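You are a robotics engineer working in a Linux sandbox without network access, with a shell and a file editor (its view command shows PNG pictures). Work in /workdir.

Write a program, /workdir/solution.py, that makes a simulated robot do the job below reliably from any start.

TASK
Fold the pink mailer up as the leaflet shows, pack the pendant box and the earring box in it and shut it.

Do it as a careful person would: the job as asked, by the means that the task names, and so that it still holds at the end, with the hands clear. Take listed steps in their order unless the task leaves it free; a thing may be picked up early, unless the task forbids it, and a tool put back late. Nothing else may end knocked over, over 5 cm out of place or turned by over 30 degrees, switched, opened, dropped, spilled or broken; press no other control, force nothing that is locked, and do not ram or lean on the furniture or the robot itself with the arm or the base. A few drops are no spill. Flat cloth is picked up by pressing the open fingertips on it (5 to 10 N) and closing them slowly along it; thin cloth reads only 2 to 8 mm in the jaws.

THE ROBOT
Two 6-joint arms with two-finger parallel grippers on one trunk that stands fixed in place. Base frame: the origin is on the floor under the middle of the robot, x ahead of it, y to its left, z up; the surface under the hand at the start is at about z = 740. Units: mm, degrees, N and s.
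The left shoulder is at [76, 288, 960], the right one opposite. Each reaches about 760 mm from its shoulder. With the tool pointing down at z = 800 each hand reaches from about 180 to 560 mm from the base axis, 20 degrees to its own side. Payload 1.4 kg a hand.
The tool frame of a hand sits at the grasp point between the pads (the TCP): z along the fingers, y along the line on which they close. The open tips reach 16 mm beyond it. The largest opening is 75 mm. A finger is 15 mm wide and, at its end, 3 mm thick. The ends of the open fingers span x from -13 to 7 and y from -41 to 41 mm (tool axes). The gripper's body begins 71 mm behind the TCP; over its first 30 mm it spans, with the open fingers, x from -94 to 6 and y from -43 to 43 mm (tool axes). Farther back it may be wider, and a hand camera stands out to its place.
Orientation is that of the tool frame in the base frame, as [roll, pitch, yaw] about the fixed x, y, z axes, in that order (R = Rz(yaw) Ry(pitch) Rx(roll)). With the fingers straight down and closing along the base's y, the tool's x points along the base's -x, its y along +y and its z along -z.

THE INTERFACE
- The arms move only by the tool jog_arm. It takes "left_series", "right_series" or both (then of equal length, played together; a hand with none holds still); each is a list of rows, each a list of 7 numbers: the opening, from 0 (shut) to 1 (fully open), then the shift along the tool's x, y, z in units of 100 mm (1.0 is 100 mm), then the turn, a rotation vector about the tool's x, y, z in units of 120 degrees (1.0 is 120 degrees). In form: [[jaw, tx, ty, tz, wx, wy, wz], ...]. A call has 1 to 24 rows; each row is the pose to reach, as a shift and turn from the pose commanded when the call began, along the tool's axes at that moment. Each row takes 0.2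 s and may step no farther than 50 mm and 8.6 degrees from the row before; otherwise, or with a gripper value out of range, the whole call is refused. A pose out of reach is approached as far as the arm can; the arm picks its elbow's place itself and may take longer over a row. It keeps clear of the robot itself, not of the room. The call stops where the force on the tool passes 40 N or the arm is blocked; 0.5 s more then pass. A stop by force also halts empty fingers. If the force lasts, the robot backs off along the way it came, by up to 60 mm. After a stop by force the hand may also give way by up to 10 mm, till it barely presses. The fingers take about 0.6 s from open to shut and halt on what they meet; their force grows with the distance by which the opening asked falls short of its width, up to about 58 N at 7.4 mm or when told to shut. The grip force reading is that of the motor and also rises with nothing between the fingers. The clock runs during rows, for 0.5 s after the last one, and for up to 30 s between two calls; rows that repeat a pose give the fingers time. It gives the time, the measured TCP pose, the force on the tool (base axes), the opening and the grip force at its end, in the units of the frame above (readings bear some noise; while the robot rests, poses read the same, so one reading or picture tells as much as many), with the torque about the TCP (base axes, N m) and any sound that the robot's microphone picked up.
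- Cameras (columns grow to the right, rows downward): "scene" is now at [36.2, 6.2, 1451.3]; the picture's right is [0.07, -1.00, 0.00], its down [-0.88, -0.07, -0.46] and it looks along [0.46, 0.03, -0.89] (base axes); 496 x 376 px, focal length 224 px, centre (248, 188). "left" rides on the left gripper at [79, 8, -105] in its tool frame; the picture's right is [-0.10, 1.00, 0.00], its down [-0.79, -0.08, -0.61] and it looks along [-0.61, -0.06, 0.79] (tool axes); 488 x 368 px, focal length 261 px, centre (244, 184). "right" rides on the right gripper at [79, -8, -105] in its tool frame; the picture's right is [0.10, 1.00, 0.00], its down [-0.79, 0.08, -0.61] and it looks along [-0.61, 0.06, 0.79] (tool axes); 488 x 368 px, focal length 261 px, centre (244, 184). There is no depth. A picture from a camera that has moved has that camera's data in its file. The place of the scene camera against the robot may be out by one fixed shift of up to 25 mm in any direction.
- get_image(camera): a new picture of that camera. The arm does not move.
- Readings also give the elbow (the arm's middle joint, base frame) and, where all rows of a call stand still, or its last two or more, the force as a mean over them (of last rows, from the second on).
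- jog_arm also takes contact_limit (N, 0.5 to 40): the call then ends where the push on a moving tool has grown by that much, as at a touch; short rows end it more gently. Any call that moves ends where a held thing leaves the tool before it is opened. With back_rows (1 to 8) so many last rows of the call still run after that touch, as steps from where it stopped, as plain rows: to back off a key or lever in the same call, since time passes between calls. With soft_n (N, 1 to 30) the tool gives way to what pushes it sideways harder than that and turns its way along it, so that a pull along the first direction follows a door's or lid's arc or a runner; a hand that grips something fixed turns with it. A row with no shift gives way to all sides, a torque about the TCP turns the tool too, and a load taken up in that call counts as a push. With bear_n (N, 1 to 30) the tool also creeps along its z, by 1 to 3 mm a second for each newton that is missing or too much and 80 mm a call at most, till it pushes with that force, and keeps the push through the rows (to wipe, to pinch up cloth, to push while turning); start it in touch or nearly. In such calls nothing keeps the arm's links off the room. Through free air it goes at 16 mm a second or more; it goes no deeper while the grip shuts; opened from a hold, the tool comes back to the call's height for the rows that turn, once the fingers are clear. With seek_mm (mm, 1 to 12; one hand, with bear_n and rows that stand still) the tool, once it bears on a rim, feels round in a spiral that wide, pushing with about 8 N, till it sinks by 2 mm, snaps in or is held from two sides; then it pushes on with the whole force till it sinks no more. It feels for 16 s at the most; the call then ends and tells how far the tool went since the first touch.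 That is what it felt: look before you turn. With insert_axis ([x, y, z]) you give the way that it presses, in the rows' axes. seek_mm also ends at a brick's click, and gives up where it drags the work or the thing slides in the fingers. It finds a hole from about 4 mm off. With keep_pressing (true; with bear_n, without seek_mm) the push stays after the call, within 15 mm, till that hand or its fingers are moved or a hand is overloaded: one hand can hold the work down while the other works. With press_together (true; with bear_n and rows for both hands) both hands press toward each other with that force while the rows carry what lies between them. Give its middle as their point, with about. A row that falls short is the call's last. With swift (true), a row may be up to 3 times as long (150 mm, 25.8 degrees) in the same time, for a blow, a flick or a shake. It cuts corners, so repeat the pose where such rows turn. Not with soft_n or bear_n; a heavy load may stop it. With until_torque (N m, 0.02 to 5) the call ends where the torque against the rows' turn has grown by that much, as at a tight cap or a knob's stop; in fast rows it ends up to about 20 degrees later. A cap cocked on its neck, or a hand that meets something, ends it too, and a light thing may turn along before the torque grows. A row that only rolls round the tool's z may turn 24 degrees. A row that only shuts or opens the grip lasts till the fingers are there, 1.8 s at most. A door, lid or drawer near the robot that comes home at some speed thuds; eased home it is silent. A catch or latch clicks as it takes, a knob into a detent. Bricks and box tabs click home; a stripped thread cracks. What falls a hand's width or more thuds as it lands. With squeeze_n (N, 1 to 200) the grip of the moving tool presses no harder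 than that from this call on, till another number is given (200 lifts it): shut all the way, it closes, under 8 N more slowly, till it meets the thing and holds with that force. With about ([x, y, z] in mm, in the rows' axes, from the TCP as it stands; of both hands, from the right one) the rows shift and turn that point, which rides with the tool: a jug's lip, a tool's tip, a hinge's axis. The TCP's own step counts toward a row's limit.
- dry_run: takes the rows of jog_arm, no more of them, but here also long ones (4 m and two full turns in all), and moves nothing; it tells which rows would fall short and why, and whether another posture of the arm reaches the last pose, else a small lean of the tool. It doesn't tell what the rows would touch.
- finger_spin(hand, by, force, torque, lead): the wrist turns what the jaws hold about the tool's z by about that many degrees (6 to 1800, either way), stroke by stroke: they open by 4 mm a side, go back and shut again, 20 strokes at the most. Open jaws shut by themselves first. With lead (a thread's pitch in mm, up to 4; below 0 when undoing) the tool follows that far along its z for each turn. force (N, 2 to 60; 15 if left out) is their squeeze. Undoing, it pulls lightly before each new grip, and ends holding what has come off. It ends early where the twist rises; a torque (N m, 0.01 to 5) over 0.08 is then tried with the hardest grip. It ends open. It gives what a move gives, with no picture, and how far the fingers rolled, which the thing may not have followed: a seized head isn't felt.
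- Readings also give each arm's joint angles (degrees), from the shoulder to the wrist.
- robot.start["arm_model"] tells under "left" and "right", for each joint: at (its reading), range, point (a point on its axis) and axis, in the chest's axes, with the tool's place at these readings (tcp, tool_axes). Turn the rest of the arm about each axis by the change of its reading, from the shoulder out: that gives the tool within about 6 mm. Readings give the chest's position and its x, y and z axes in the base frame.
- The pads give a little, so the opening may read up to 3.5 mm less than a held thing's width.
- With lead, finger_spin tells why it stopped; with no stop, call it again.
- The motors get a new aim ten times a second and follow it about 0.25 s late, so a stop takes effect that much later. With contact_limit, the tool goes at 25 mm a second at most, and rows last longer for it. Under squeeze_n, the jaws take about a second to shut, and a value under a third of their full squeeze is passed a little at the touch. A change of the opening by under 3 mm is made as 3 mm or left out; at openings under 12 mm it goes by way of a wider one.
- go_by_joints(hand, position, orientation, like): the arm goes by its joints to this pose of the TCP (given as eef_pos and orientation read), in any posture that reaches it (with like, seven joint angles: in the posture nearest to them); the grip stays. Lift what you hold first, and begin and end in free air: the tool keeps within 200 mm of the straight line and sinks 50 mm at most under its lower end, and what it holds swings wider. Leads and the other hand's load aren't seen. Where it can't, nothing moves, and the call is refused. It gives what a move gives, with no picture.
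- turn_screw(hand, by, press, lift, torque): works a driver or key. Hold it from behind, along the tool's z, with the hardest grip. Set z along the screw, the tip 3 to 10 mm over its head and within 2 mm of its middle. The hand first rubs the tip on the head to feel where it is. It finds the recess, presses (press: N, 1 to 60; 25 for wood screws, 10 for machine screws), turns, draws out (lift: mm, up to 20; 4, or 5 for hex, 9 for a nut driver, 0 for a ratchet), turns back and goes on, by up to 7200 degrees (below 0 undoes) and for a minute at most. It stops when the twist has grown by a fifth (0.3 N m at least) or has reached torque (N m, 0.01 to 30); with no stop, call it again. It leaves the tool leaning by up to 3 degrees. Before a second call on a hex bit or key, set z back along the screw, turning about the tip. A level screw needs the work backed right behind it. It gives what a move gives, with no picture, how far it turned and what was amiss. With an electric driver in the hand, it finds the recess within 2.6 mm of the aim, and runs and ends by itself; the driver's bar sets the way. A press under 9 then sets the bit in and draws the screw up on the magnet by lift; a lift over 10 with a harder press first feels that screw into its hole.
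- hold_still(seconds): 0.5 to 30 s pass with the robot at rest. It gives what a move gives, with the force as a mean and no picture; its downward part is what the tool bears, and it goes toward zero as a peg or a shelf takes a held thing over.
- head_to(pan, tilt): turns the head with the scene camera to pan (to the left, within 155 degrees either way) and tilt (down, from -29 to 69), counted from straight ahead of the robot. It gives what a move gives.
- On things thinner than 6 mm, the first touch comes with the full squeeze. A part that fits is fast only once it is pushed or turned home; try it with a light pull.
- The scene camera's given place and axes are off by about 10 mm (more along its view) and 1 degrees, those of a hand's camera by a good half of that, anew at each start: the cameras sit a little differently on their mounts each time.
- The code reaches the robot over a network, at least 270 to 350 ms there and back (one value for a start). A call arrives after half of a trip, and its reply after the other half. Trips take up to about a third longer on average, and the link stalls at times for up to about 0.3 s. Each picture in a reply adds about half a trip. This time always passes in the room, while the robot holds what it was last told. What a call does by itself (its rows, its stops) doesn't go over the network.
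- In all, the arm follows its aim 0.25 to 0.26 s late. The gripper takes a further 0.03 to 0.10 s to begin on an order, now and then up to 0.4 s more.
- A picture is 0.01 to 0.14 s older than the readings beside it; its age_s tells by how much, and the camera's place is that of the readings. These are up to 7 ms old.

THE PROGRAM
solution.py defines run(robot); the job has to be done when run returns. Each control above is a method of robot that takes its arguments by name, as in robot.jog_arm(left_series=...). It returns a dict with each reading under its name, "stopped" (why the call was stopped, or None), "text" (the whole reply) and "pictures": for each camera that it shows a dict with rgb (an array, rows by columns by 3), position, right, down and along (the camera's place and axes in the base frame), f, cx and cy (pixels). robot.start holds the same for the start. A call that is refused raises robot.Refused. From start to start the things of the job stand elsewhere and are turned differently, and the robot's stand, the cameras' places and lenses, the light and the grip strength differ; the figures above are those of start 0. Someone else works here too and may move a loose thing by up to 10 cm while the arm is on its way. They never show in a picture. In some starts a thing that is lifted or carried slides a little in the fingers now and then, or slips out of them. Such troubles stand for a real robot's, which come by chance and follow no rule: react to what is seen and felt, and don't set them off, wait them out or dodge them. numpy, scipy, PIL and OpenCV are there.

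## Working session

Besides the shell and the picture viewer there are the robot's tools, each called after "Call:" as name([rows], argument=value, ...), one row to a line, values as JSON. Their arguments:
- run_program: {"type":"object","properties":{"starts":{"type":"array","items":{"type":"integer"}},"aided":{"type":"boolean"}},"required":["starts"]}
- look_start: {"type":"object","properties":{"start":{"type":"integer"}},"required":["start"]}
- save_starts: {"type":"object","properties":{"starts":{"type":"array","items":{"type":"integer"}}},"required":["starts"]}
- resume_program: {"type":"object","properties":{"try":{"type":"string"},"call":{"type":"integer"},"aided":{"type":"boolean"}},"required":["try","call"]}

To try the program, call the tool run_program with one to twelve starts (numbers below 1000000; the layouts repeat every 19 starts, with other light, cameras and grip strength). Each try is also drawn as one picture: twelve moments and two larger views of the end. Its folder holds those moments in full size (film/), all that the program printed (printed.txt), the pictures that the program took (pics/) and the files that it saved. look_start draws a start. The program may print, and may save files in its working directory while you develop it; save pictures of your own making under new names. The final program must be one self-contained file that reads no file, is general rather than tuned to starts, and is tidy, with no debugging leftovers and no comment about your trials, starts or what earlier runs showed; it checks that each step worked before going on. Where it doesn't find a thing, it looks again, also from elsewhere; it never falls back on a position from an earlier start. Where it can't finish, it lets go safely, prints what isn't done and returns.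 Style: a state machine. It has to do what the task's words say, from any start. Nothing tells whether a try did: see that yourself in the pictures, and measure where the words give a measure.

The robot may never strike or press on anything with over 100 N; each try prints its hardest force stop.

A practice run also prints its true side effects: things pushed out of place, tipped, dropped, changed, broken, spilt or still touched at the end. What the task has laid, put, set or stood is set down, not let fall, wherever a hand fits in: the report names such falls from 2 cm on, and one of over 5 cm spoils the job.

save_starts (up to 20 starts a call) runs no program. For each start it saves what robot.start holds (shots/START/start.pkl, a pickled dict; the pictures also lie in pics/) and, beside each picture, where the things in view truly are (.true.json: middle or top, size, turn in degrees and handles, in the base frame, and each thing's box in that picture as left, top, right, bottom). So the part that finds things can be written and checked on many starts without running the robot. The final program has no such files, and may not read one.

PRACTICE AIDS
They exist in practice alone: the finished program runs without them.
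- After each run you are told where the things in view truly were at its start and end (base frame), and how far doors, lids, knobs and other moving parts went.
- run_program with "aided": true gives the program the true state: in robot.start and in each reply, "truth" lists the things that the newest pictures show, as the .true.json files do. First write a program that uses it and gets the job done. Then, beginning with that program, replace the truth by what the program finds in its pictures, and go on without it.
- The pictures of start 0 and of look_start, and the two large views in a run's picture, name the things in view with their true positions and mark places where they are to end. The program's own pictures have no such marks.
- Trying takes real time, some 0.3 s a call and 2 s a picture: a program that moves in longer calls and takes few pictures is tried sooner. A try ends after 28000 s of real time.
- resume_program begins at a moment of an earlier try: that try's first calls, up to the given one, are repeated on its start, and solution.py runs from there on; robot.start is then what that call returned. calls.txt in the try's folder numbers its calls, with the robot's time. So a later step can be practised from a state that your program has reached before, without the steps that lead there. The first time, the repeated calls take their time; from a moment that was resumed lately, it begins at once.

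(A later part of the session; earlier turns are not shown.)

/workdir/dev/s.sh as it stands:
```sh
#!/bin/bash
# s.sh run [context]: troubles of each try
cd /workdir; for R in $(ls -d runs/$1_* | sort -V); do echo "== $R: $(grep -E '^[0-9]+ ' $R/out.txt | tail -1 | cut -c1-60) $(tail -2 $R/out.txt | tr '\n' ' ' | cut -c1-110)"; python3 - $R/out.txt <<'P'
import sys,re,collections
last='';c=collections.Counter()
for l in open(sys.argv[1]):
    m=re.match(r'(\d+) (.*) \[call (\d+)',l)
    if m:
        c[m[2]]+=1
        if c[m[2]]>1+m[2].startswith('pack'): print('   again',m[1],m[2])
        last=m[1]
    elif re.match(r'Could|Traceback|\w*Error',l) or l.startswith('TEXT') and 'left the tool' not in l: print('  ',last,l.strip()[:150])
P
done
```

```bash
cd /workdir && wc -l src/*.py && awk 'length>120{c[FILENAME]++} END{for(f in c) print f,c[f]}' src/*.py && cat src/k_job.py src/z_run.py
```

```text
   106 src/a_geom.py
   225 src/b_arm.py
   122 src/c_mailer.py
   389 src/d_sight.py
   289 src/e_motion.py
   249 src/f_watch.py
   152 src/g_strokes.py
   184 src/h_holds.py
   297 src/i_folds.py
   156 src/j_pack.py
   302 src/k_job.py
     2 src/z_run.py
  2473 total
src/f_watch.py 2
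src/e_motion.py 3
src/k_job.py 6
src/j_pack.py 1
src/b_arm.py 1
src/d_sight.py 11
src/h_holds.py 5
src/g_strokes.py 2
src/i_folds.py 11
# ---------------------------------------------------------------- the state machine

MOST_ATTEMPTS = 5
LOOK, CREASE = "see how the mailer stands", "crease the back wall"


@dataclass
class Station:
    """A part of the table where the arms reach a group of folds well."""
    name: str
    x: tuple             # the least and the best distance ahead
    y: tuple             # the best and the most distance to the left
    depth: float         # the least distance from the table's edge
    room: float          # the least gap to the board and the boxes
    reach: float = 1e3   # the most distance from FAR_REACH

    def cost(self, x, y, front_edge):
        beyond = [self.x[0] - x, y - self.y[1], front_edge + self.depth - x, np.hypot(x - FAR_REACH[0], y - FAR_REACH[1]) - self.reach]
        return ((x - self.x[1]) / 25) ** 2 + ((y - self.y[0]) / 60) ** 2 + sum((np.maximum(b, 0) / 4) ** 2 for b in beyond)


FAR_REACH = (30, -60)  # the right hand lifts the front wall only while the mailer is near enough to this point
NEAR = Station("the back wall", (285, 310), (190, 260), 85, 30)
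FAR = Station("the front wall", (360, 385), (190, 250), 108, 30, 450)
RIGHT = Station("the right wall", (365, 385), (190, 240), 80, 45)
LEFT = Station("the left wall", (375, 390), (110, 135), 75, 25)
LAST = Station("the lid", (415, 425), (110, 160), 80, 25, 435)


@dataclass
class State:
    name: str
    hand: str                                    # the hand that acts
    act: Callable
    outcome: dict = field(default_factory=dict)  # how the creases that it changes should stand afterwards
    alone: bool = False                          # the other hand has to let go first
    checked: bool = True                         # a look follows
    lets_go: bool = True                         # the hand that acts has to let go first


class Job(Packing):
    """Goes from state to state. Which one is due follows from what was last seen and felt, so a failed one recurs."""

    def __init__(self, robot):
        super().__init__(robot)
        self.calibrated = self.creased = self.pressed = self.finished = False
        self.tabs = dict.fromkeys(SIDE, 0)  # how many tabs of each side wall have clicked into their slots
        self.attempts = Counter()
        self.unsure, self.last_hand = None, "left"

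    def run(self):
        while state := next(self.agenda(), None):
            self.attempts[state.name] += 1
            if self.attempts[state.name] > MOST_ATTEMPTS:
                return self.give_up(state)
            try:
                self.perform(state)
            except (Trouble, self.robot.Refused) as trouble:
                self.recover(state, trouble)
        print("The mailer is folded, packed and shut.")

    def perform(self, state):
        if state.checked:
            self.last_hand = state.hand
            self.unsure = {name: (min(angle, self.mailer.folds[name]) - 12, max(angle, self.mailer.folds[name]) + 12)
                           for name, angle in state.outcome.items() if name not in self.fixed}
        if self.calibrated and (state.alone or not self.holding(OTHER[state.hand])):
            self.clear(OTHER[state.hand])
        if state.lets_go:
            self.release(state.hand)
        state.act()
        self.mailer = self.mailer.folded(state.outcome)

    def recover(self, state, trouble):
        """Draws the hands that hold nothing out of the card, and checks where the mailer is.

        Where a state keeps failing, the holds are given up too, so that the mailer is placed and held anew.
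        """
        print(f"Could not {state.name}: {trouble}.")
        free = [hand for hand in SIDE if not self.holding(hand)]
        steps = [partial(self.withdraw, hand) for hand in free if self.mailer and not self.arms[hand].load]
        if isinstance(trouble, Crowded) or self.attempts[state.name] == 3:
            steps += [partial(self.park, hand) for hand in 2 * free]
        if self.attempts[state.name] == 3:
            steps += [partial(self.clear, hand) for hand in self.holds]
        if self.calibrated:
            steps.append(self.relocate)
            self.unsure = self.unsure or {}
        self.attempt(steps)

    def attempt(self, steps):
        for step in steps:
            with suppress(Trouble, self.robot.Refused):
                step()

    def withdraw(self, hand):
        arm, obstacles = self.arms[hand], self.obstacles(hand)
        for _ in range(2):
            if self.room(hand, arm.q[None], arm.opening, obstacles)[0] > 12:
                break
            aim = self.now(hand)
            self.move(least=2, **{hand: [aim]})
            self.grip(hand, min(OPEN, arm.opening + 16) if arm.opening > 2 else 0)
            aims = [aim.drawn_back(back, jaw=arm.jaw).moved(up * EZ) for back, up in ((45, 10), (25, 30), (0, 45))]
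            postures = np.array([self.posture(hand, aim) for aim in aims])
            room = np.minimum(self.room(hand, postures, arm.jaw, obstacles), 3 * joint_margin(postures))
            self.move(step=8, **{hand: [aims[np.argmax(np.minimum(room, 12) + [6, 3, 0])]]})

    def give_up(self, state):
        self.attempt([self.put_box_back] * bool(self.cargo) + [partial(self.clear, hand) for hand in 2 * list(SIDE)])
        left = [f"the {name} is not packed" for name in SLOTS if name not in self.packed] + ["the mailer is not shut"]
        print(f"Gave up trying to {state.name}; {', '.join(left)}.")

    # -- which state is due

    def agenda(self):
        """The states that remain, in their order. Only the first is acted on before the list is drawn up anew."""
        if not self.calibrated:
            yield State("survey the table", "left", self.prepare, checked=False)
        if self.unsure is not None:
            hand = OTHER[self.last_hand] if self.holding(self.last_hand) else self.last_hand
            yield State(LOOK, hand, partial(self.inspect, hand), alone=self.attempts[LOOK] > 1, checked=False)
        for hand in filter(self.slipped, SIDE):
            yield State(f"loosen the {hand} hand's slipped hold", hand, partial(self.release, hand))
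        if not self.creased:
            yield from self.end_walls()
        for side in ("right", "left"):
            if not self.latched(side):
                yield from self.side(side)
        if len(self.packed) < len(SLOTS):
            yield from self.boxes()
        if not (self.pressed and self.tucked() and self.mailer.folds["lid"] > 80):
            yield from self.lid()
        if self.holds:
            hand = next(iter(self.holds))
            yield State("let go", hand, partial(self.release, hand), {"lid": 90})
        if not self.finished:
            yield State("stand clear", "left", self.finish, checked=False)

    def end_walls(self):
        folds = self.mailer.folds
        if folds["back wall"] < 52:
            yield from self.placed(NEAR)
            if folds["back wall"] < 28:
                if folds["left lid wing"] < 6:
                    yield State("hook the left lid wing", "left", partial(self.hook, "left", (180, 131.3), 90),
                                {"left lid wing": 11}, True)
                yield State("lift the back wall", "left", self.lift_back_wall,
                            {"back wall": 42, "lid": 0, "left lid wing": 18}, True)
            yield State("push the back wall up", "left", partial(self.push_back_wall, "left", False),
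                        {"back wall": 70, "lid": 0}, True)
        if folds["front wall"] < 28:
            yield from self.placed(FAR)
            if folds["right front ear"] < 6:
                yield State("hook the right front ear", "left", partial(self.hook, "left", (-80, -135), -90),
                            {"right front ear": 11}, True)
            yield State("lift the front wall", "right", self.lift_front_wall,
                        {"front wall": 47, "right front ear": 18}, True)
        yield State(CREASE, "left", partial(self.push_back_wall, "left", True),
                    {"back wall": 90, "lid": 0, "left back ear": -28, "right back ear": -28}, True)

    def side(self, side):
        folds, other = self.mailer.folds, OTHER[side]
        if self.latched(other):
            yield from self.held(other, "wall")
        elif self.holding(other) != "clasp" or folds["front wall"] < 78:
            if folds[f"{side} outer wall"] < 5:
                yield from self.placed(RIGHT)
            yield State("clasp the front wall", other, partial(self.clasp, other), {"front wall": 89}, True)
        if folds[f"{side} outer wall"] < 28 and folds[f"{side} wall top"] + folds[f"{side} inner wall"] < 50:
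            if folds[f"{side} lid wing"] > 8:
                yield State(f"open the {side} lid wing", side, partial(self.open_wing, side), {f"{side} lid wing": -5})
            for ear in ears(side):
                if folds[ear] < 78:
                    yield State(f"fold the {ear} in", side, partial(self.fold_ear, side, ear),
                                {ear: 84, "back wall": folds["back wall"] - 4 * ("back" in ear)})
            if not self.latched(other) and folds["back wall"] < 84:
                yield State("set the back wall upright", side, partial(self.nudge_back_wall, side), {"back wall": 89})
            if self.latched(other):
                yield from self.placed(LEFT)
            yield State(f"raise the {side} wall", side, partial(self.raise_side_wall, side),
                        dict(zip(side_wall(side), (46, 11, 11))))
        yield State(f"roll the {side} wall", side, partial(self.latch, side), dict.fromkeys(side_wall(side), 90))

    def boxes(self):
        yield from self.placed(LAST)
        if self.cargo:
            if abs(self.cargo.slip) > MOST_SLIP:
                yield State(f"put the {self.cargo.name} back", self.cargo.hand, self.put_box_back, {}, True, False)
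            yield State(f"put the {self.cargo.name} in", self.cargo.hand, self.put_box, alone=True)
        for name in SLOTS:
            if name not in self.packed:
                hand = "left" if name in self.blocks and self.blocks[name].y > self.mailer.y + 90 else "right"
                yield State(f"pack the {name}", hand, partial(self.take_box, hand, name), {}, True, False)

    def lid(self):
        folds = self.mailer.folds
        if not self.holds:
            yield from self.placed(LAST)
        if not self.tucked() and (folds["tuck flap"] < 50 or folds["right lid wing"] < 83):
            yield from self.held("left", "wall")
            if folds["tuck flap"] < 50:
                yield State("fold the tuck flap", "right", partial(self.fold_tuck_flap, "right"), {"lid": -6, "tuck flap": 57})
            yield State("fold the right lid wing", "right", partial(self.fold_wing, "right"),
                        {"lid": folds["lid"], "right lid wing": 92})
        yield from self.held("right", "rim")
        if not self.tucked():
            if folds["left lid wing"] < 83:
                yield State("fold the left lid wing", "left", partial(self.fold_wing, "left"),
                            {"lid": folds["lid"], "left lid wing": 92})
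            if folds["lid"] < 36:
                yield State("lower the lid", "left", partial(self.press_lid, "left", 84, 1.9), {"lid": 45})
            yield State("tuck the flap in", "left", partial(self.tuck_in, "left"), {"lid": 88, "tuck flap": 90})
        yield State("press the lid shut", "left", self.shut, {"lid": 90, "tuck flap": 90})

    def held(self, hand, kind):
        if self.holding(hand) != kind:
            take = self.take_wall if kind == "wall" else self.take_rim
            yield State(f"hold the {hand} {kind}", hand, partial(take, hand), {}, self.holding(OTHER[hand]) != "clasp", False)

    def placed(self, station):
        name, goal = f"move the mailer to work on {station.name}", self.best_place(station)
        askew = abs(wrap(self.mailer.yaw)) > 5
        amiss = norm(goal.origin - self.mailer.origin) > 12 and self.unfit(station, self.mailer) > self.unfit(station, goal) + 4
        if (askew or amiss) and self.attempts[name] < MOST_ATTEMPTS:
            sides = [side for side in ("right", "left") if self.latched(side) and not self.arms[side].load
                     and self.mailer.folds[f"{side} lid wing"] < 45]
            if sides:
                hand = next((side for side in sides if self.holding(side) == "wall"), sides[-1 if self.mailer.y > 120 else 0])
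                yield from self.held(hand, "wall")
                yield State(name, hand, partial(self.drag, hand, goal), alone=True, lets_go=False)
            yield State(name, "left", partial(self.carry, goal), {}, True)

    def unfit(self, station, mailer):
        cramped = max(station.room - self.gap(mailer, SIZES), 0), max(14 - self.gap(mailer, ["leaflet"]), 0)
        return station.cost(mailer.x, mailer.y, self.front_edge) + sum((lack / 5) ** 2 for lack in cramped)

    def best_place(self, station):
        places = sorted(itertools.product(range(270, 480, 10), range(40, 290, 10)),
                        key=lambda place: station.cost(*place, self.front_edge))
        least, best = np.inf, None
        for place in itertools.takewhile(lambda place: station.cost(*place, self.front_edge) < least, places):
            mailer = Mailer(*place, 0, self.mailer.folds)
            if (unfit := self.unfit(station, mailer)) < least:
                least, best = unfit, mailer
        return best

    def latched(self, side):
        return self.tabs[side] >= 2 and self.rolled(side)

    def rolled(self, side):
        outer, top, inner = (self.mailer.folds[name] for name in side_wall(side))
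        return outer > 72 and top + inner > 144

    def tucked(self):
        """Left to itself the flap springs far back, so only behind the front wall does it stay bent in."""
        return self.mailer.folds["lid"] > 56 and self.mailer.folds["tuck flap"] > 80

    # -- actions

    def prepare(self):
        self.survey()
        self.calibrate()
        self.calibrated = True

    def inspect(self, hand):
        """Looks at the creases that are unsure. After a look that made no sense, all loose ones are, more each time."""
        slack, unsure = 25 * (self.attempts[LOOK] - 1), dict(self.unsure)
        if self.mailer.folds["front wall"] > 75 and not (self.fixed or self.holds):
            unsure["front wall"] = 35, 95
        for name, fold in self.mailer.folds.items():
            if slack and name not in self.fixed:
                low, high = unsure.get(name, (fold, fold))
                unsure[name] = max(min(low, fold - slack), -45), min(max(high, fold + slack), 140)
        self.look(hand, unsure)
        self.unsure, self.attempts[LOOK] = None, 0
        self.creased |= self.attempts[CREASE] > 0 and self.mailer.folds["back wall"] > 90.5 - 3 * self.attempts[CREASE]
        for side in filter(self.latched, SIDE):
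            self.fixed.update(side_wall(side) + ears(side))
        if all(map(self.latched, SIDE)):
            self.fixed.update(("front wall", "back wall"))
        self.mailer = self.mailer.folded(dict.fromkeys(self.fixed, 90))

    def latch(self, side):
        before = self.clicks - self.tabs[side] * self.rolled(side)
        self.unsure.update(zip(side_wall(side), ((0, 90), (0, 95), (0, 95))))
        try:
            self.roll_side_wall(side, self.rolled(side))
        finally:
            self.tabs[side] = self.clicks - before
        if self.tabs[side] < 2:
            raise Trouble(f"the tabs of the {side} wall have not clicked")
        self.unsure = {}

    def shut(self):
        self.pressed = self.press_lid("left", 91, 8) < 4

    def finish(self):
        self.clear(*SIDE)
        self.finished = True


def run(robot):
    Job(robot).run()
```

Call:
run_program(starts=[48,52,55,56,57,59,60,61], aided=true)

```text
start 48: the program ran to its end; ended at 1654 s after 665 calls; force stops 0; side effects: none; picture: runs/134_start48/film.png
truly, at the start (base frame, mm): pink mailer middle [434.0, 232.0, 741.0], turned -92.0 degrees; pendant box middle [509.0, -93.0, 757.0], turned -23.0 degrees; pink mailer inside top [438.0, 231.0, 743.0], turned -92.0 degrees; earring box middle [468.0, -189.0, 757.0], turned -23.0 degrees; pink mailer right front ear middle [347.0, 126.0, 741.0], turned to -0.0 degrees (shut 90.0, open 0.0); pink mailer front wall middle [349.0, 234.0, 741.0], turned to 0.0 degrees (shut 90.0, open 0.0); pink mailer right outer wall middle [430.0, 112.0, 741.0], turned to -0.0 degrees (shut 90.0, open 0.0); pink mailer right wall top middle [429.0, 77.0, 741.0], turned to 0.0 degrees (shut 90.0, open 0.0); pink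 mailer right inner wall middle [428.0, 43.0, 741.0], turned to 0.0 degrees (shut 90.0, open 0.0); pink mailer left front ear middle [354.0, 343.0, 741.0], turned to -0.0 degrees (shut 90.0, open 0.0); pink mailer right back ear middle [515.0, 120.0, 741.0], turned to 0.0 degrees (shut 90.0, open 0.0); pink mailer back wall middle [520.0, 229.0, 741.0], turned to -0.0 degrees (shut 90.0, open 0.0); pink mailer left outer wall middle [438.0, 351.0, 741.0], turned to -0.0 degrees (shut 90.0, open 0.0); pink mailer left wall top middle [439.0, 386.0, 741.0], turned to 0.0 degrees (shut 90.0, open 0.0); pink mailer left back ear middle [522.0, 338.0, 741.0], turned to 0.0 degrees (shut 90.0, open 0.0); pink mailer left inner wall middle [440.0, 421.0, 741.0], turned to 0.0 degrees (shut 90.0, open 0.0)
truly, at the end (base frame, mm): pink mailer left wall top middle [422.0, 206.0, 805.0], turned to 82.8 degrees (shut 90.0, open 0.0); pink mailer left outer wall middle [422.0, 209.0, 773.0], turned to 89.6 degrees (shut 90.0, open 0.0); pink mailer left inner wall middle [422.0, 202.0, 774.0], turned to 96.5 degrees (shut 90.0, open 0.0); pink mailer left lid wing middle [423.0, 195.0, 779.0], turned to 95.7 degrees (shut 90.0, open 0.0); pink mailer lid middle [425.0, 121.0, 802.0], turned to 91.3 degrees (shut 90.0, open 0.0); pink mailer front wall middle [370.0, 119.0, 773.0], turned to 89.3 degrees (shut 90.0, open 0.0); pink mailer tuck flap middle [373.0, 119.0, 772.0], turned to 88.3 degrees (shut 90.0, open 0.0); pink mailer back wall middle [478.0, 122.0, 773.0], turned to 91.1 degrees (shut 90.0, open 0.0); order board middle [489.0, -139.0, 744.0], turned -23.0 degrees; pink mailer right wall top middle [427.0, 36.0, 805.0], turned to 84.1 degrees (shut 90.0,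 open 0.0); pink mailer right inner wall middle [427.0, 39.0, 774.0], turned to 95.2 degrees (shut 90.0, open 0.0); pink mailer right outer wall middle [427.0, 32.0, 773.0], turned to 89.6 degrees (shut 90.0, open 0.0)
truly, parts that move: pink mailer right front ear turns from 90 (shut) to 0 (open) degrees: -0 at the start, -0 to 165.3 on the way, 89.5 at the end; pink mailer front wall turns from 90 (shut) to 0 (open) degrees: 0 at the start, 0 to 89.7 on the way, 89.3 at the end; pink mailer right outer wall turns from 90 (shut) to 0 (open) degrees: -0 at the start, -0.7 to 90.4 on the way, 89.6 at the end; pink mailer right wall top turns from 90 (shut) to 0 (open) degrees: 0 at the start, -0.6 to 98.7 on the way, 84.1 at the end; pink mailer right inner wall turns from 90 (shut) to 0 (open) degrees: 0 at the start, 0 to 111.3 on the way, 95.2 at the end; pink mailer left front ear turns from 90 (shut) to 0 (open) degrees: -0 at the start, -1.5 to 163.7 on the way, 89.5 at the end; pink mailer right back ear turns from 90 (shut) to 0 (open) degrees: 0 at the start, -78.5 to 158.3 on the way, 89.5 at the end; pink mailer back wall turns from 90 (shut) to 0 (open) degrees: -0 at the start, -0.1 to 162.5 on the way, 91.1 at the end

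start 52: the program ran to its end; ended at 1524 s after 635 calls; force stops 0; side effects: none; picture: runs/134_start52/film.png
truly, at the start (base frame, mm): pink mailer middle [287.0, 137.0, 741.0], turned -75.0 degrees; pendant box middle [486.0, -256.0, 757.0], turned -97.0 degrees; pink mailer inside top [291.0, 138.0, 743.0], turned -75.0 degrees; earring box middle [382.0, -243.0, 757.0], turned -97.0 degrees; pink mailer back wall middle [370.0, 160.0, 741.0], turned to -0.0 degrees (shut 90.0, open 0.0); pink mailer front wall middle [205.0, 115.0, 741.0], turned to 0.0 degrees (shut 90.0, open 0.0); pink mailer right outer wall middle [318.0, 22.0, 741.0], turned to -0.0 degrees (shut 90.0, open 0.0); pink mailer right back ear middle [396.0, 54.0, 741.0], turned to 0.0 degrees (shut 90.0, open 0.0); pink mailer left outer wall middle [256.0, 253.0, 741.0], turned to -0.0 degrees (shut 90.0, open 0.0); pink mailer left back ear middle [340.0, 264.0, 741.0], turned to 0.0 degrees (shut 90.0, open 0.0); pink mailer right front ear middle [234.0, 11.0, 741.0], turned to -0.0 degrees (shut 90.0, open 0.0); pink mailer right wall top middle [327.0, -12.0, 741.0], turned to 0.0 degrees (shut 90.0, open 0.0); pink mailer lid middle [451.0, 182.0, 741.0], turned to -0.0 degrees (shut 90.0, open 0.0); pink mailer left front ear middle [177.0, 221.0, 741.0], turned to -0.0 degrees (shut 90.0, open 0.0); pink mailer left wall top middle [247.0, 287.0, 741.0], turned to 0.0 degrees (shut 90.0, open 0.0); pink mailer right lid wing middle [477.0, 85.0, 741.0], turned to 0.0 degrees (shut 90.0, open 0.0)
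truly, at the end (base frame, mm): pink mailer left wall top middle [441.0, 201.0, 805.0], turned to 82.0 degrees (shut 90.0, open 0.0); order board middle [437.0, -250.0, 744.0], turned -97.0 degrees; pink mailer left outer wall middle [441.0, 205.0, 773.0], turned to 89.6 degrees (shut 90.0, open 0.0); pink mailer left inner wall middle [440.0, 198.0, 774.0], turned to 97.2 degrees (shut 90.0, open 0.0); pink mailer left lid wing middle [442.0, 192.0, 779.0], turned to 93.9 degrees (shut 90.0, open 0.0); pink mailer lid middle [440.0, 116.0, 802.0], turned to 91.4 degrees (shut 90.0, open 0.0); pink mailer front wall middle [385.0, 117.0, 773.0], turned to 89.4 degrees (shut 90.0, open 0.0); pink mailer tuck flap middle [388.0, 117.0, 772.0], turned to 88.2 degrees (shut 90.0, open 0.0); pink mailer back wall middle [493.0, 116.0, 773.0], turned to 91.0 degrees (shut 90.0, open 0.0); pink mailer right wall top middle [439.0, 31.0, 805.0], turned to 88.0 degrees (shut 90.0, open 0.0); pink mailer right inner wall middle [439.0, 35.0, 774.0], turned to 91.3 degrees (shut 90.0, open 0.0); pink mailer right outer wall middle [439.0, 28.0, 773.0], turned to 89.6 degrees (shut 90.0, open 0.0)
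truly, parts that move: pink mailer back wall turns from 90 (shut) to 0 (open) degrees: -0 at the start, -0.1 to 162.5 on the way, 91 at the end; pink mailer front wall turns from 90 (shut) to 0 (open) degrees: 0 at the start, 0 to 89.7 on the way, 89.4 at the end; pink mailer right outer wall turns from 90 (shut) to 0 (open) degrees: -0 at the start, -0.8 to 90.4 on the way, 89.6 at the end; pink mailer right back ear turns from 90 (shut) to 0 (open) degrees: 0 at the start, -78.5 to 158.5 on the way, 89.5 at the end; pink mailer left outer wall turns from 90 (shut) to 0 (open) degrees: -0 at the start, -0 to 90.4 on the way, 89.6 at the end; pink mailer left back ear turns from 90 (shut) to 0 (open) degrees: 0 at the start, -78.5 to 167.4 on the way, 89.5 at the end; pink mailer right front ear turns from 90 (shut) to 0 (open) degrees: -0 at the start, -0 to 167.5 on the way, 89.5 at the end; pink mailer right wall top turns from 90 (shut) to 0 (open) degrees: 0 at the start, -0.7 to 98.8 on the way, 88 at the end

start 55: the program ran to its end; ended at 1454 s after 605 calls; force stops 0; side effects: none; picture: runs/134_start55/film.png
truly, at the start (base frame, mm): pink mailer middle [356.0, 166.0, 741.0], turned -114.0 degrees; pendant box middle [406.0, -163.0, 757.0], turned -72.0 degrees; pink mailer inside top [360.0, 164.0, 743.0], turned -114.0 degrees; earring box middle [306.0, -195.0, 757.0], turned -72.0 degrees; order board middle [358.0, -178.0, 744.0], turned -72.0 degrees; pink mailer right inner wall middle [278.0, -6.0, 741.0], turned to 0.0 degrees (shut 90.0, open 0.0); pink mailer right wall top middle [292.0, 25.0, 741.0], turned to 0.0 degrees (shut 90.0, open 0.0); pink mailer right back ear middle [388.0, 32.0, 741.0],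 turned to 0.0 degrees (shut 90.0, open 0.0); pink mailer right outer wall middle [306.0, 57.0, 741.0], turned to -0.0 degrees (shut 90.0, open 0.0); pink mailer right front ear middle [234.0, 102.0, 741.0], turned to -0.0 degrees (shut 90.0, open 0.0); pink mailer front wall middle [278.0, 201.0, 741.0], turned to 0.0 degrees (shut 90.0, open 0.0); pink mailer right lid wing middle [469.0, 5.0, 741.0], turned to 0.0 degrees (shut 90.0, open 0.0); pink mailer back wall middle [434.0, 131.0, 741.0], turned to -0.0 degrees (shut 90.0, open 0.0); pink mailer left front ear middle [324.0, 300.0, 741.0], turned to -0.0 degrees (shut 90.0, open 0.0); pink mailer left outer wall middle [406.0, 275.0, 741.0], turned to -0.0 degrees (shut 90.0, open 0.0); pink mailer left back ear middle [477.0, 230.0, 741.0], turned to 0.0 degrees (shut 90.0, open 0.0)
truly, at the end (base frame, mm): pink mailer left wall top middle [410.0, 213.0, 805.0], turned to 83.5 degrees (shut 90.0, open 0.0); pink mailer left outer wall middle [410.0, 217.0, 773.0], turned to 89.6 degrees (shut 90.0, open 0.0); pink mailer left inner wall middle [411.0, 210.0, 774.0], turned to 95.8 degrees (shut 90.0, open 0.0); pink mailer left lid wing middle [412.0, 203.0, 779.0], turned to 95.6 degrees (shut 90.0, open 0.0); order board middle [358.0, -178.0, 744.0], turned -72.0 degrees; pink mailer lid middle [415.0, 128.0, 802.0], turned to 91.3 degrees (shut 90.0, open 0.0); pink mailer front wall middle [360.0, 126.0, 773.0], turned to 89.4 degrees (shut 90.0, open 0.0); pink mailer tuck flap middle [363.0, 126.0, 772.0], turned to 88.3 degrees (shut 90.0, open 0.0); pink mailer back wall middle [468.0, 131.0, 773.0], turned to 91.0 degrees (shut 90.0, open 0.0); pink mailer right wall top middle [419.0, 43.0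, 805.0], turned to 84.2 degrees (shut 90.0, open 0.0); pink mailer right inner wall middle [418.0, 47.0, 774.0], turned to 95.1 degrees (shut 90.0, open 0.0); pink mailer right outer wall middle [419.0, 40.0, 773.0], turned to 89.6 degrees (shut 90.0, open 0.0)
truly, parts that move: pink mailer right inner wall turns from 90 (shut) to 0 (open) degrees: 0 at the start, 0 to 110.1 on the way, 95.1 at the end; pink mailer right wall top turns from 90 (shut) to 0 (open) degrees: 0 at the start, -0.6 to 98.6 on the way, 84.2 at the end; pink mailer right back ear turns from 90 (shut) to 0 (open) degrees: 0 at the start, -78.4 to 154.7 on the way, 89.5 at the end; pink mailer right outer wall turns from 90 (shut) to 0 (open) degrees: -0 at the start, -0.1 to 90.4 on the way, 89.6 at the end; pink mailer right front ear turns from 90 (shut) to 0 (open) degrees: -0 at the start, -0 to 162.8 on the way, 89.5 at the end; pink mailer front wall turns from 90 (shut) to 0 (open) degrees: 0 at the start, 0 to 89.7 on the way, 89.4 at the end; pink mailer right lid wing turns from 90 (shut) to 0 (open) degrees: 0 at the start, -1.4 to 172 on the way, 93.4 at the end; pink mailer back wall turns from 90 (shut) to 0 (open) degrees: -0 at the start, -0.1 to 162.5 on the way, 91 at the end

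start 56: the program ran to its end; ended at 1490 s after 612 calls; force stops 0; side effects: none; picture: runs/134_start56/film.png
truly, at the start (base frame, mm): pink mailer middle [346.0, 238.0, 741.0], turned -70.0 degrees; pendant box middle [419.0, -124.0, 757.0], turned -19.0 degrees; pink mailer inside top [350.0, 239.0, 743.0], turned -70.0 degrees; earring box middle [385.0, -223.0, 757.0], turned -19.0 degrees; pink mailer left outer wall middle [306.0, 351.0, 741.0], turned to -0.0 degrees (shut 90.0, open 0.0); pink mailer back wall middle [427.0, 267.0, 741.0], turned to -0.0 degrees (shut 90.0, open 0.0); pink mailer left back ear middle [389.0, 368.0, 741.0], turned to 0.0 degrees (shut 90.0, open 0.0); pink mailer left wall top middle [294.0, 384.0, 741.0], turned to 0.0 degrees (shut 90.0, open 0.0); pink mailer front wall middle [266.0, 209.0, 741.0], turned to 0.0 degrees (shut 90.0, open 0.0); pink mailer left front ear middle [230.0, 312.0, 741.0], turned to -0.0 degrees (shut 90.0, open 0.0); pink mailer left inner wall middle [283.0, 416.0, 741.0], turned to 0.0 degrees (shut 90.0, open 0.0); pink mailer lid middle [506.0, 295.0, 741.0], turned to -0.0 degrees (shut 90.0, open 0.0); pink mailer left lid wing middle [472.0, 389.0, 741.0], turned to 0.0 degrees (shut 90.0, open 0.0); pink mailer right outer wall middle [387.0, 125.0, 741.0], turned to -0.0 degrees (shut 90.0, open 0.0); pink mailer right back ear middle [462.0, 164.0, 741.0], turned to 0.0 degrees (shut 90.0, open 0.0); pink mailer right front ear middle [304.0, 107.0, 741.0], turned to -0.0 degrees (shut 90.0, open 0.0)
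truly, at the end (base frame, mm): pink mailer left wall top middle [438.0, 197.0, 805.0], turned to 82.4 degrees (shut 90.0, open 0.0); pink mailer left outer wall middle [438.0, 200.0, 773.0], turned to 89.6 degrees (shut 90.0, open 0.0); pink mailer left inner wall middle [438.0, 193.0, 774.0], turned to 96.9 degrees (shut 90.0, open 0.0); pink mailer left lid wing middle [439.0, 186.0, 779.0], turned to 95.0 degrees (shut 90.0, open 0.0); order board middle [403.0, -171.0, 744.0], turned -19.0 degrees; pink mailer front wall middle [381.0, 114.0, 773.0], turned to 89.4 degrees (shut 90.0, open 0.0); pink mailer lid middle [435.0, 112.0, 802.0], turned to 91.4 degrees (shut 90.0, open 0.0); pink mailer back wall middle [488.0, 109.0, 773.0], turned to 91.0 degrees (shut 90.0, open 0.0); pink mailer right wall top middle [431.0, 26.0, 804.0], turned to 93.0 degrees (shut 90.0, open 0.0); pink mailer right inner wall middle [432.0, 30.0, 773.0], turned to 86.3 degrees (shut 90.0, open 0.0); pink mailer right outer wall middle [431.0, 23.0, 773.0], turned to 89.6 degrees (shut 90.0, open 0.0)
truly, parts that move: pink mailer left outer wall turns from 90 (shut) to 0 (open) degrees: -0 at the start, -0 to 90.4 on the way, 89.6 at the end; pink mailer back wall turns from 90 (shut) to 0 (open) degrees: -0 at the start, -0.1 to 162.5 on the way, 91 at the end; pink mailer left back ear turns from 90 (shut) to 0 (open) degrees: 0 at the start, -78.4 to 168.6 on the way, 89.5 at the end; pink mailer left wall top turns from 90 (shut) to 0 (open) degrees: 0 at the start, 0 to 99.3 on the way, 82.4 at the end; pink mailer front wall turns from 90 (shut) to 0 (open) degrees: 0 at the start, 0 to 89.8 on the way, 89.4 at the end; pink mailer left front ear turns from 90 (shut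) to 0 (open) degrees: -0 at the start, -1.5 to 166.6 on the way, 89.5 at the end; pink mailer left inner wall turns from 90 (shut) to 0 (open) degrees: 0 at the start, 0 to 110.9 on the way, 96.9 at the end; pink mailer lid turns from 90 (shut) to 0 (open) degrees: -0 at the start, -13.2 to 91.5 on the way, 91.4 at the end

start 57: the program ran to its end; ended at 1521 s after 622 calls; force stops 0; side effects: none; picture: runs/134_start57/film.png
truly, at the start (base frame, mm): pink mailer middle [287.0, 135.0, 741.0], turned -109.0 degrees; pendant box middle [367.0, -197.0, 757.0], turned 11.0 degrees; pink mailer inside top [291.0, 134.0, 743.0], turned -109.0 degrees; earring box middle [387.0, -300.0, 757.0], turned 11.0 degrees; pink mailer back wall middle [368.0, 107.0, 741.0], turned to -0.0 degrees (shut 90.0, open 0.0); order board middle [377.0, -246.0, 744.0], turned 11.0 degrees; pink mailer front wall middle [207.0, 162.0, 741.0], turned to 0.0 degrees (shut 90.0, open 0.0); pink mailer right inner wall middle [226.0, -44.0, 741.0], turned to 0.0 degrees (shut 90.0, open 0.0); pink mailer left outer wall middle [326.0, 248.0, 741.0], turned to -0.0 degrees (shut 90.0, open 0.0); pink mailer left back ear middle [402.0, 210.0, 741.0], turned to 0.0 degrees (shut 90.0, open 0.0); pink mailer right outer wall middle [248.0, 21.0, 741.0], turned to -0.0 degrees (shut 90.0, open 0.0); pink mailer right back ear middle [332.0, 5.0, 741.0], turned to 0.0 degrees (shut 90.0, open 0.0); pink mailer right wall top middle [237.0, -12.0, 741.0], turned to 0.0 degrees (shut 90.0, open 0.0); pink mailer lid middle [448.0, 80.0, 741.0], turned to -0.0 degrees (shut 90.0, open 0.0); pink mailer left front ear middle [243.0, 265.0, 741.0], turned to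 -0.0 degrees (shut 90.0, open 0.0); pink mailer left wall top middle [338.0, 281.0, 741.0], turned to 0.0 degrees (shut 90.0, open 0.0)
truly, at the end (base frame, mm): order board middle [377.0, -246.0, 744.0], turned 11.0 degrees; pink mailer left wall top middle [430.0, 199.0, 805.0], turned to 82.6 degrees (shut 90.0, open 0.0); pink mailer left outer wall middle [430.0, 203.0, 773.0], turned to 89.6 degrees (shut 90.0, open 0.0); pink mailer left inner wall middle [430.0, 196.0, 774.0], turned to 96.7 degrees (shut 90.0, open 0.0); pink mailer left lid wing middle [431.0, 188.0, 779.0], turned to 96.6 degrees (shut 90.0, open 0.0); pink mailer lid middle [429.0, 114.0, 802.0], turned to 91.3 degrees (shut 90.0, open 0.0); pink mailer front wall middle [375.0, 115.0, 773.0], turned to 89.3 degrees (shut 90.0, open 0.0); pink mailer tuck flap middle [378.0, 115.0, 772.0], turned to 88.3 degrees (shut 90.0, open 0.0); pink mailer back wall middle [482.0, 113.0, 773.0], turned to 91.0 degrees (shut 90.0, open 0.0); pink mailer right wall top middle [428.0, 29.0, 805.0], turned to 85.5 degrees (shut 90.0, open 0.0); pink mailer right inner wall middle [428.0, 33.0, 774.0], turned to 93.8 degrees (shut 90.0, open 0.0); pink mailer right outer wall middle [428.0, 26.0, 773.0], turned to 89.6 degrees (shut 90.0, open 0.0)
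truly, parts that move: pink mailer back wall turns from 90 (shut) to 0 (open) degrees: -0 at the start, -0.1 to 162.7 on the way, 91 at the end; pink mailer front wall turns from 90 (shut) to 0 (open) degrees: 0 at the start, 0 to 89.8 on the way, 89.3 at the end; pink mailer right inner wall turns from 90 (shut) to 0 (open) degrees: 0 at the start, 0 to 109.9 on the way, 93.8 at the end; pink mailer left outer wall turns from 90 (shut) to 0 (open) degrees: -0 at the start, -0 to 90.4 on the way, 89.6 at the end; pink mailer left back ear turns from 90 (shut) to 0 (open) degrees: 0 at the start, -78.8 to 164.8 on the way, 89.5 at the end; pink mailer right outer wall turns from 90 (shut) to 0 (open) degrees: -0 at the start, -0.6 to 90.4 on the way, 89.6 at the end; pink mailer right back ear turns from 90 (shut) to 0 (open) degrees: 0 at the start, -78.8 to 155.8 on the way, 89.5 at the end; pink mailer right wall top turns from 90 (shut) to 0 (open) degrees: 0 at the start, -0.7 to 98.6 on the way, 85.5 at the end

start 59: the program ran to its end; ended at 1473 s after 596 calls; force stops 0; side effects: none; picture: runs/134_start59/film.png
truly, at the start (base frame, mm): pink mailer middle [387.0, 190.0, 741.0], turned -100.0 degrees; pendant box middle [508.0, -114.0, 757.0], turned -38.0 degrees; pink mailer inside top [391.0, 190.0, 743.0], turned -100.0 degrees; earring box middle [443.0, -197.0, 757.0], turned -38.0 degrees; pink mailer right front ear middle [286.0, 97.0, 741.0], turned to -0.0 degrees (shut 90.0, open 0.0); pink mailer front wall middle [303.0, 204.0, 741.0], turned to 0.0 degrees (shut 90.0, open 0.0); pink mailer right outer wall middle [367.0, 72.0, 741.0], turned to -0.0 degrees (shut 90.0, open 0.0); pink mailer right wall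 top middle [361.0, 37.0, 741.0], turned to 0.0 degrees (shut 90.0, open 0.0); pink mailer right inner wall middle [355.0, 4.0, 741.0], turned to 0.0 degrees (shut 90.0, open 0.0); pink mailer left front ear middle [322.0, 311.0, 741.0], turned to -0.0 degrees (shut 90.0, open 0.0); pink mailer right back ear middle [452.0, 69.0, 741.0], turned to 0.0 degrees (shut 90.0, open 0.0); pink mailer back wall middle [471.0, 176.0, 741.0], turned to -0.0 degrees (shut 90.0, open 0.0); pink mailer left outer wall middle [407.0, 308.0, 741.0], turned to -0.0 degrees (shut 90.0, open 0.0); pink mailer left wall top middle [413.0, 343.0, 741.0], turned to 0.0 degrees (shut 90.0, open 0.0); pink mailer left back ear middle [488.0, 283.0, 741.0], turned to 0.0 degrees (shut 90.0, open 0.0); pink mailer right lid wing middle [537.0, 63.0, 741.0], turned to 0.0 degrees (shut 90.0, open 0.0)
truly, at the end (base frame, mm): pink mailer left wall top middle [415.0, 200.0, 805.0], turned to 82.2 degrees (shut 90.0, open 0.0); pink mailer left outer wall middle [415.0, 203.0, 773.0], turned to 89.6 degrees (shut 90.0, open 0.0); pink mailer left inner wall middle [415.0, 196.0, 774.0], turned to 97.1 degrees (shut 90.0, open 0.0); pink mailer left lid wing middle [416.0, 189.0, 779.0], turned to 95.8 degrees (shut 90.0, open 0.0); pink mailer lid middle [417.0, 114.0, 802.0], turned to 91.3 degrees (shut 90.0, open 0.0); pink mailer front wall middle [362.0, 113.0, 773.0], turned to 89.4 degrees (shut 90.0, open 0.0); pink mailer tuck flap middle [365.0, 113.0, 772.0], turned to 88.2 degrees (shut 90.0, open 0.0); order board middle [477.0, -153.0, 744.0], turned -38.0 degrees; pink mailer back wall middle [470.0, 116.0, 773.0], turned to 91.0 degrees (shut 90.0, open 0.0); pink mailer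 right wall top middle [418.0, 29.0, 805.0], turned to 87.5 degrees (shut 90.0, open 0.0); pink mailer right inner wall middle [418.0, 33.0, 774.0], turned to 92.6 degrees (shut 90.0, open 0.0); pink mailer right outer wall middle [418.0, 26.0, 773.0], turned to 89.6 degrees (shut 90.0, open 0.0)
truly, parts that move: pink mailer right front ear turns from 90 (shut) to 0 (open) degrees: -0 at the start, -0 to 163.1 on the way, 89.5 at the end; pink mailer front wall turns from 90 (shut) to 0 (open) degrees: 0 at the start, 0 to 89.8 on the way, 89.4 at the end; pink mailer right outer wall turns from 90 (shut) to 0 (open) degrees: -0 at the start, -0.8 to 90.4 on the way, 89.6 at the end; pink mailer right wall top turns from 90 (shut) to 0 (open) degrees: 0 at the start, -0.7 to 98.9 on the way, 87.5 at the end; pink mailer right inner wall turns from 90 (shut) to 0 (open) degrees: 0 at the start, 0 to 111.5 on the way, 92.6 at the end; pink mailer left front ear turns from 90 (shut) to 0 (open) degrees: -0 at the start, -1.5 to 167.1 on the way, 89.5 at the end; pink mailer right back ear turns from 90 (shut) to 0 (open) degrees: 0 at the start, -78.5 to 155.5 on the way, 89.5 at the end; pink mailer back wall turns from 90 (shut) to 0 (open) degrees: -0 at the start, -0.1 to 162.5 on the way, 91 at the end

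start 60: the program ran to its end; ended at 1518 s after 633 calls; force stops 1, the hardest at 40 N; side effects: none; picture: runs/134_start60/film.png
truly, at the start (base frame, mm): pink mailer middle [364.0, 71.0, 741.0], turned -100.0 degrees; pendant box middle [474.0, -262.0, 757.0], turned -111.0 degrees; pink mailer inside top [368.0, 70.0, 743.0], turned -100.0 degrees; earring box middle [376.0, -224.0, 757.0], turned -111.0 degrees; pink mailer front wall middle [280.0, 85.0, 741.0], turned to 0.0 degrees (shut 90.0, open 0.0); pink mailer right front ear middle [262.0, -22.0, 741.0], turned to -0.0 degrees (shut 90.0, open 0.0); pink mailer left front ear middle [300.0, 192.0, 741.0], turned to -0.0 degrees (shut 90.0, open 0.0); pink mailer right outer wall middle [343.0, -48.0, 741.0], turned to -0.0 degrees (shut 90.0, open 0.0); pink mailer left outer wall middle [384.0, 189.0, 741.0], turned to -0.0 degrees (shut 90.0, open 0.0); pink mailer right wall top middle [337.0, -82.0, 741.0], turned to 0.0 degrees (shut 90.0, open 0.0); pink mailer back wall middle [448.0, 56.0, 741.0], turned to -0.0 degrees (shut 90.0, open 0.0); pink mailer left wall top middle [390.0, 223.0, 741.0], turned to 0.0 degrees (shut 90.0, open 0.0); pink mailer right inner wall middle [331.0, -116.0, 741.0], turned to 0.0 degrees (shut 90.0, open 0.0); pink mailer right back ear middle [428.0, -51.0, 741.0], turned to 0.0 degrees (shut 90.0, open 0.0); pink mailer left back ear middle [465.0, 163.0, 741.0], turned to 0.0 degrees (shut 90.0, open 0.0); pink mailer left inner wall middle [396.0, 257.0, 741.0], turned to 0.0 degrees (shut 90.0, open 0.0)
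truly, at the end (base frame, mm): pink mailer left wall top middle [423.0, 200.0, 805.0], turned to 82.7 degrees (shut 90.0, open 0.0); order board middle [428.0, -244.0, 744.0], turned -111.0 degrees; pink mailer left outer wall middle [423.0, 203.0, 773.0], turned to 89.6 degrees (shut 90.0, open 0.0); pink mailer left inner wall middle [423.0, 196.0, 774.0], turned to 96.6 degrees (shut 90.0, open 0.0); pink mailer left lid wing middle [425.0, 190.0, 779.0], turned to 94.9 degrees (shut 90.0, open 0.0); pink mailer lid middle [425.0, 115.0, 802.0], turned to 91.4 degrees (shut 90.0, open 0.0); pink mailer front wall middle [371.0, 113.0, 773.0], turned to 89.3 degrees (shut 90.0, open 0.0); pink mailer tuck flap middle [374.0, 114.0, 772.0], turned to 88.2 degrees (shut 90.0, open 0.0); pink mailer back wall middle [478.0, 116.0, 773.0], turned to 91.0 degrees (shut 90.0, open 0.0); pink mailer right wall top middle [427.0, 30.0, 805.0], turned to 87.9 degrees (shut 90.0, open 0.0); pink mailer right inner wall middle [427.0, 33.0, 774.0], turned to 92.2 degrees (shut 90.0, open 0.0); pink mailer right outer wall middle [427.0, 26.0, 773.0], turned to 89.6 degrees (shut 90.0, open 0.0)
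truly, parts that move: pink mailer front wall turns from 90 (shut) to 0 (open) degrees: 0 at the start, 0 to 89.8 on the way, 89.3 at the end; pink mailer right front ear turns from 90 (shut) to 0 (open) degrees: -0 at the start, -0 to 161.5 on the way, 89.5 at the end; pink mailer left front ear turns from 90 (shut) to 0 (open) degrees: -0 at the start, -1.5 to 167.3 on the way, 89.5 at the end; pink mailer right outer wall turns from 90 (shut) to 0 (open) degrees: -0 at the start, -0.7 to 90.4 on the way, 89.6 at the end; pink mailer left outer wall turns from 90 (shut) to 0 (open) degrees: -0 at the start, -0 to 90.4 on the way, 89.6 at the end; pink mailer right wall top turns from 90 (shut) to 0 (open) degrees: 0 at the start, -0.6 to 98.8 on the way, 87.9 at the end; pink mailer back wall turns from 90 (shut) to 0 (open) degrees: -0 at the start, -0.1 to 162.4 on the way, 91 at the end; pink mailer left wall top turns from 90 (shut) to 0 (open) degrees: 0 at the start, -0.1 to 99.1 on the way, 82.7 at the end

start 61: the program ran to its end; ended at 1460 s after 605 calls; force stops 0; side effects: none; picture: runs/134_start61/film.png
truly, at the start (base frame, mm): pink mailer middle [424.0, -25.0, 741.0], turned -105.0 degrees; pendant box middle [517.0, -282.0, 757.0], turned -56.0 degrees; pink mailer inside top [428.0, -26.0, 743.0], turned -105.0 degrees; earring box middle [430.0, -341.0, 757.0], turned -56.0 degrees; pink mailer left inner wall middle [472.0, 158.0, 741.0], turned to 0.0 degrees (shut 90.0, open 0.0); pink mailer left front ear middle [370.0, 101.0, 741.0], turned to -0.0 degrees (shut 90.0, open 0.0); pink mailer left wall top middle [463.0, 125.0, 741.0], turned to 0.0 degrees (shut 90.0, open 0.0); pink mailer left outer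 wall middle [454.0, 91.0, 741.0], turned to -0.0 degrees (shut 90.0, open 0.0); order board middle [476.0, -310.0, 744.0], turned -56.0 degrees; pink mailer right inner wall middle [376.0, -208.0, 741.0], turned to 0.0 degrees (shut 90.0, open 0.0); pink mailer front wall middle [341.0, -3.0, 741.0], turned to 0.0 degrees (shut 90.0, open 0.0)
truly, at the end (base frame, mm): pink mailer left wall top middle [421.0, 200.0, 805.0], turned to 82.5 degrees (shut 90.0, open 0.0); order board middle [476.0, -310.0, 744.0], turned -56.0 degrees; pink mailer left outer wall middle [421.0, 203.0, 773.0], turned to 89.6 degrees (shut 90.0, open 0.0); pink mailer left inner wall middle [421.0, 196.0, 774.0], turned to 96.8 degrees (shut 90.0, open 0.0); pink mailer left lid wing middle [423.0, 190.0, 779.0], turned to 93.2 degrees (shut 90.0, open 0.0); pink mailer lid middle [428.0, 115.0, 802.0], turned to 91.3 degrees (shut 90.0, open 0.0); pink mailer front wall middle [373.0, 111.0, 773.0], turned to 89.4 degrees (shut 90.0, open 0.0); pink mailer tuck flap middle [376.0, 111.0, 772.0], turned to 88.3 degrees (shut 90.0, open 0.0); pink mailer back wall middle [481.0, 119.0, 773.0], turned to 91.0 degrees (shut 90.0, open 0.0); pink mailer right wall top middle [434.0, 30.0, 805.0], turned to 85.1 degrees (shut 90.0, open 0.0); pink mailer right inner wall middle [433.0, 34.0, 774.0], turned to 94.2 degrees (shut 90.0, open 0.0)
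truly, parts that move: pink mailer left inner wall turns from 90 (shut) to 0 (open) degrees: 0 at the start, -0.1 to 106.8 on the way, 96.8 at the end; pink mailer left front ear turns from 90 (shut) to 0 (open) degrees: -0 at the start, -1.5 to 169.2 on the way, 89.5 at the end; pink mailer left wall top turns from 90 (shut) to 0 (open) degrees: 0 at the start, -0.1 to 98.9 on the way, 82.5 at the end; pink mailer left outer wall turns from 90 (shut) to 0 (open) degrees: -0 at the start, -0 to 90.4 on the way, 89.6 at the end; pink mailer right inner wall turns from 90 (shut) to 0 (open) degrees: 0 at the start, 0 to 111.7 on the way, 94.2 at the end; pink mailer front wall turns from 90 (shut) to 0 (open) degrees: 0 at the start, 0 to 89.8 on the way, 89.4 at the end; pink mailer right wall top turns from 90 (shut) to 0 (open) degrees: 0 at the start, -0.6 to 98.8 on the way, 85.1 at the end; pink mailer right outer wall turns from 90 (shut) to 0 (open) degrees: -0 at the start, -0.8 to 90.4 on the way, 89.6 at the end
```

```bash
cd /workdir && dev/s.sh 134 | cut -c1-200; grep -n -i "truth" src/*.py | head; grep -n -B6 -A6 "TEXT" runs/134_start60/out.txt | cut -c1-220 | head -60
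```

```text
== runs/134_start48: 39 stand clear [call 664 t 1648 cpu 118] The mailer is folded, packed and shut. END cpu 117 wall 944 calls 665 
   1 Could not survey the table: the views of the blank do not agree.
   again 2 survey the table
== runs/134_start52: 40 stand clear [call 634 t 1520 cpu 96] The mailer is folded, packed and shut. END cpu 96 wall 884 calls 635 
   again 4 hook the left lid wing
   again 9 move the mailer to work on the front wall
== runs/134_start55: 39 stand clear [call 604 t 1448 cpu 94] The mailer is folded, packed and shut. END cpu 94 wall 859 calls 605 
== runs/134_start56: 39 stand clear [call 611 t 1485 cpu 95] The mailer is folded, packed and shut. END cpu 95 wall 877 calls 612 
== runs/134_start57: 39 stand clear [call 621 t 1516 cpu 103] The mailer is folded, packed and shut. END cpu 103 wall 902 calls 622 
   1 TEXT 17 ["left hand out of reach, approached as far as the arm can: row 16 (row 16: the arm would meet the robot's body; short by 3.0 mm and 4.0 degre
   1 Could not survey the table: the left hand fell short of its aim.
   again 2 survey the table
== runs/134_start59: 38 stand clear [call 595 t 1468 cpu 91] The mailer is folded, packed and shut. END cpu 91 wall 855 calls 596 
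== runs/134_start60: 42 stand clear [call 632 t 1514 cpu 95] The mailer is folded, packed and shut. END cpu 94 wall 895 calls 633 
   3 TEXT 102 stopped in row 4 (left hand): the force on the tool passed its limit a []
   3 Could not hook the left lid wing: an arm stopped: stopped in row 4 (left hand): the force on the tool passed its limit at 40 N (the readings are from 
   25 Could not put the pendant box in: the pendant box lies 17 mm off in the jaws.
   again 28 put the pendant box in
   again 29 pack the pendant box
== runs/134_start61: 38 stand clear [call 604 t 1455 cpu 92] The mailer is folded, packed and shut. END cpu 92 wall 851 calls 605 
4-plan l cost [0] lean 11 to 90 cam 180
5-plan r cost [0] lean 11 to -90 cam 180
6-look 0.000/64 at [315. 194. -1.] off [0.4 -1. -0.3]
7-3 hook the left lid wing [call 91 t 258 cpu 25]
8-plan l cost [1 2] lean 28 to -90 cam 180
9-grip l 69.4
10:TEXT 102 stopped in row 4 (left hand): the force on the tool passed its limit a []
11-left q [11. 65. 0. 56. 64. 113. 13.] from [3. 61. 64. 55. 92. 5.] to [13. 73. 57. 58. 112. 19.] at [499.3, 270.1, 771.2] F [4.7, -0.7, 0.1] rows 4
12-!! ['hook', 'move', 'move', 'jog']
13-Could not hook the left lid wing: an arm stopped: stopped in row 4 (left hand): the force on the tool passed its limit at 40 N (the readings are from after the stop); the commanded pose is now the measured one.
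14-relocate 0.006/85 at [316. 195. -1.] off [2.7 3.8 1.1]
15-resync l [0.4 0.6 -2.2 2.4 0.7 -0.4]
16-look 0.000/41 0.000/36 at [315. 191. -3.] off [2.3 0.4 -0.1] lw=9
--
160-38 lower the lid [call 583 t 1405 cpu 86]
161-plan l cost [0 0 0 0 0] lean 12 to 100 cam 165
162-lag 1.4
163-look 0.000/29 0.000/32 at [418. 112. 2.] off [1.3 -0.9 0. ] L=44 tf=52 lw=96 rw=95
164-39 tuck the flap in [call 592 t 1426 cpu 88]
165-plan l cost [0 0 0 0 0 0 0 0 0 0 0] lean 30 to 125 cam 82
166:TEXT 606 stopped in row 20 (left hand): the held thing left the tool; the comma []
167-idle right moved [1. 1. 6.5] F [-0.9, -1.8, 16.7] [0.4, -1.0, -0.7] stopped in row 20 (left hand): the held thing left the tool; the commanded pose is now the measured one
168-look 0.000/30 0.000/30 at [420. 116. 1.] off [0.8 0.8 -0. ] L=92 tf=85(88) lw=96 rw=95
169-40 press the lid shut [call 614 t 1478 cpu 90]
170-plan l cost [0 0 0 0 0] lean 12 to -160 cam 180
171-lag -2.1
172-look 0.000/29 0.000/26 at [419. 115. 1.] off [0.2 -0.4 -0.3] L=82(91) tf=93(88) lw=96 rw=95
```

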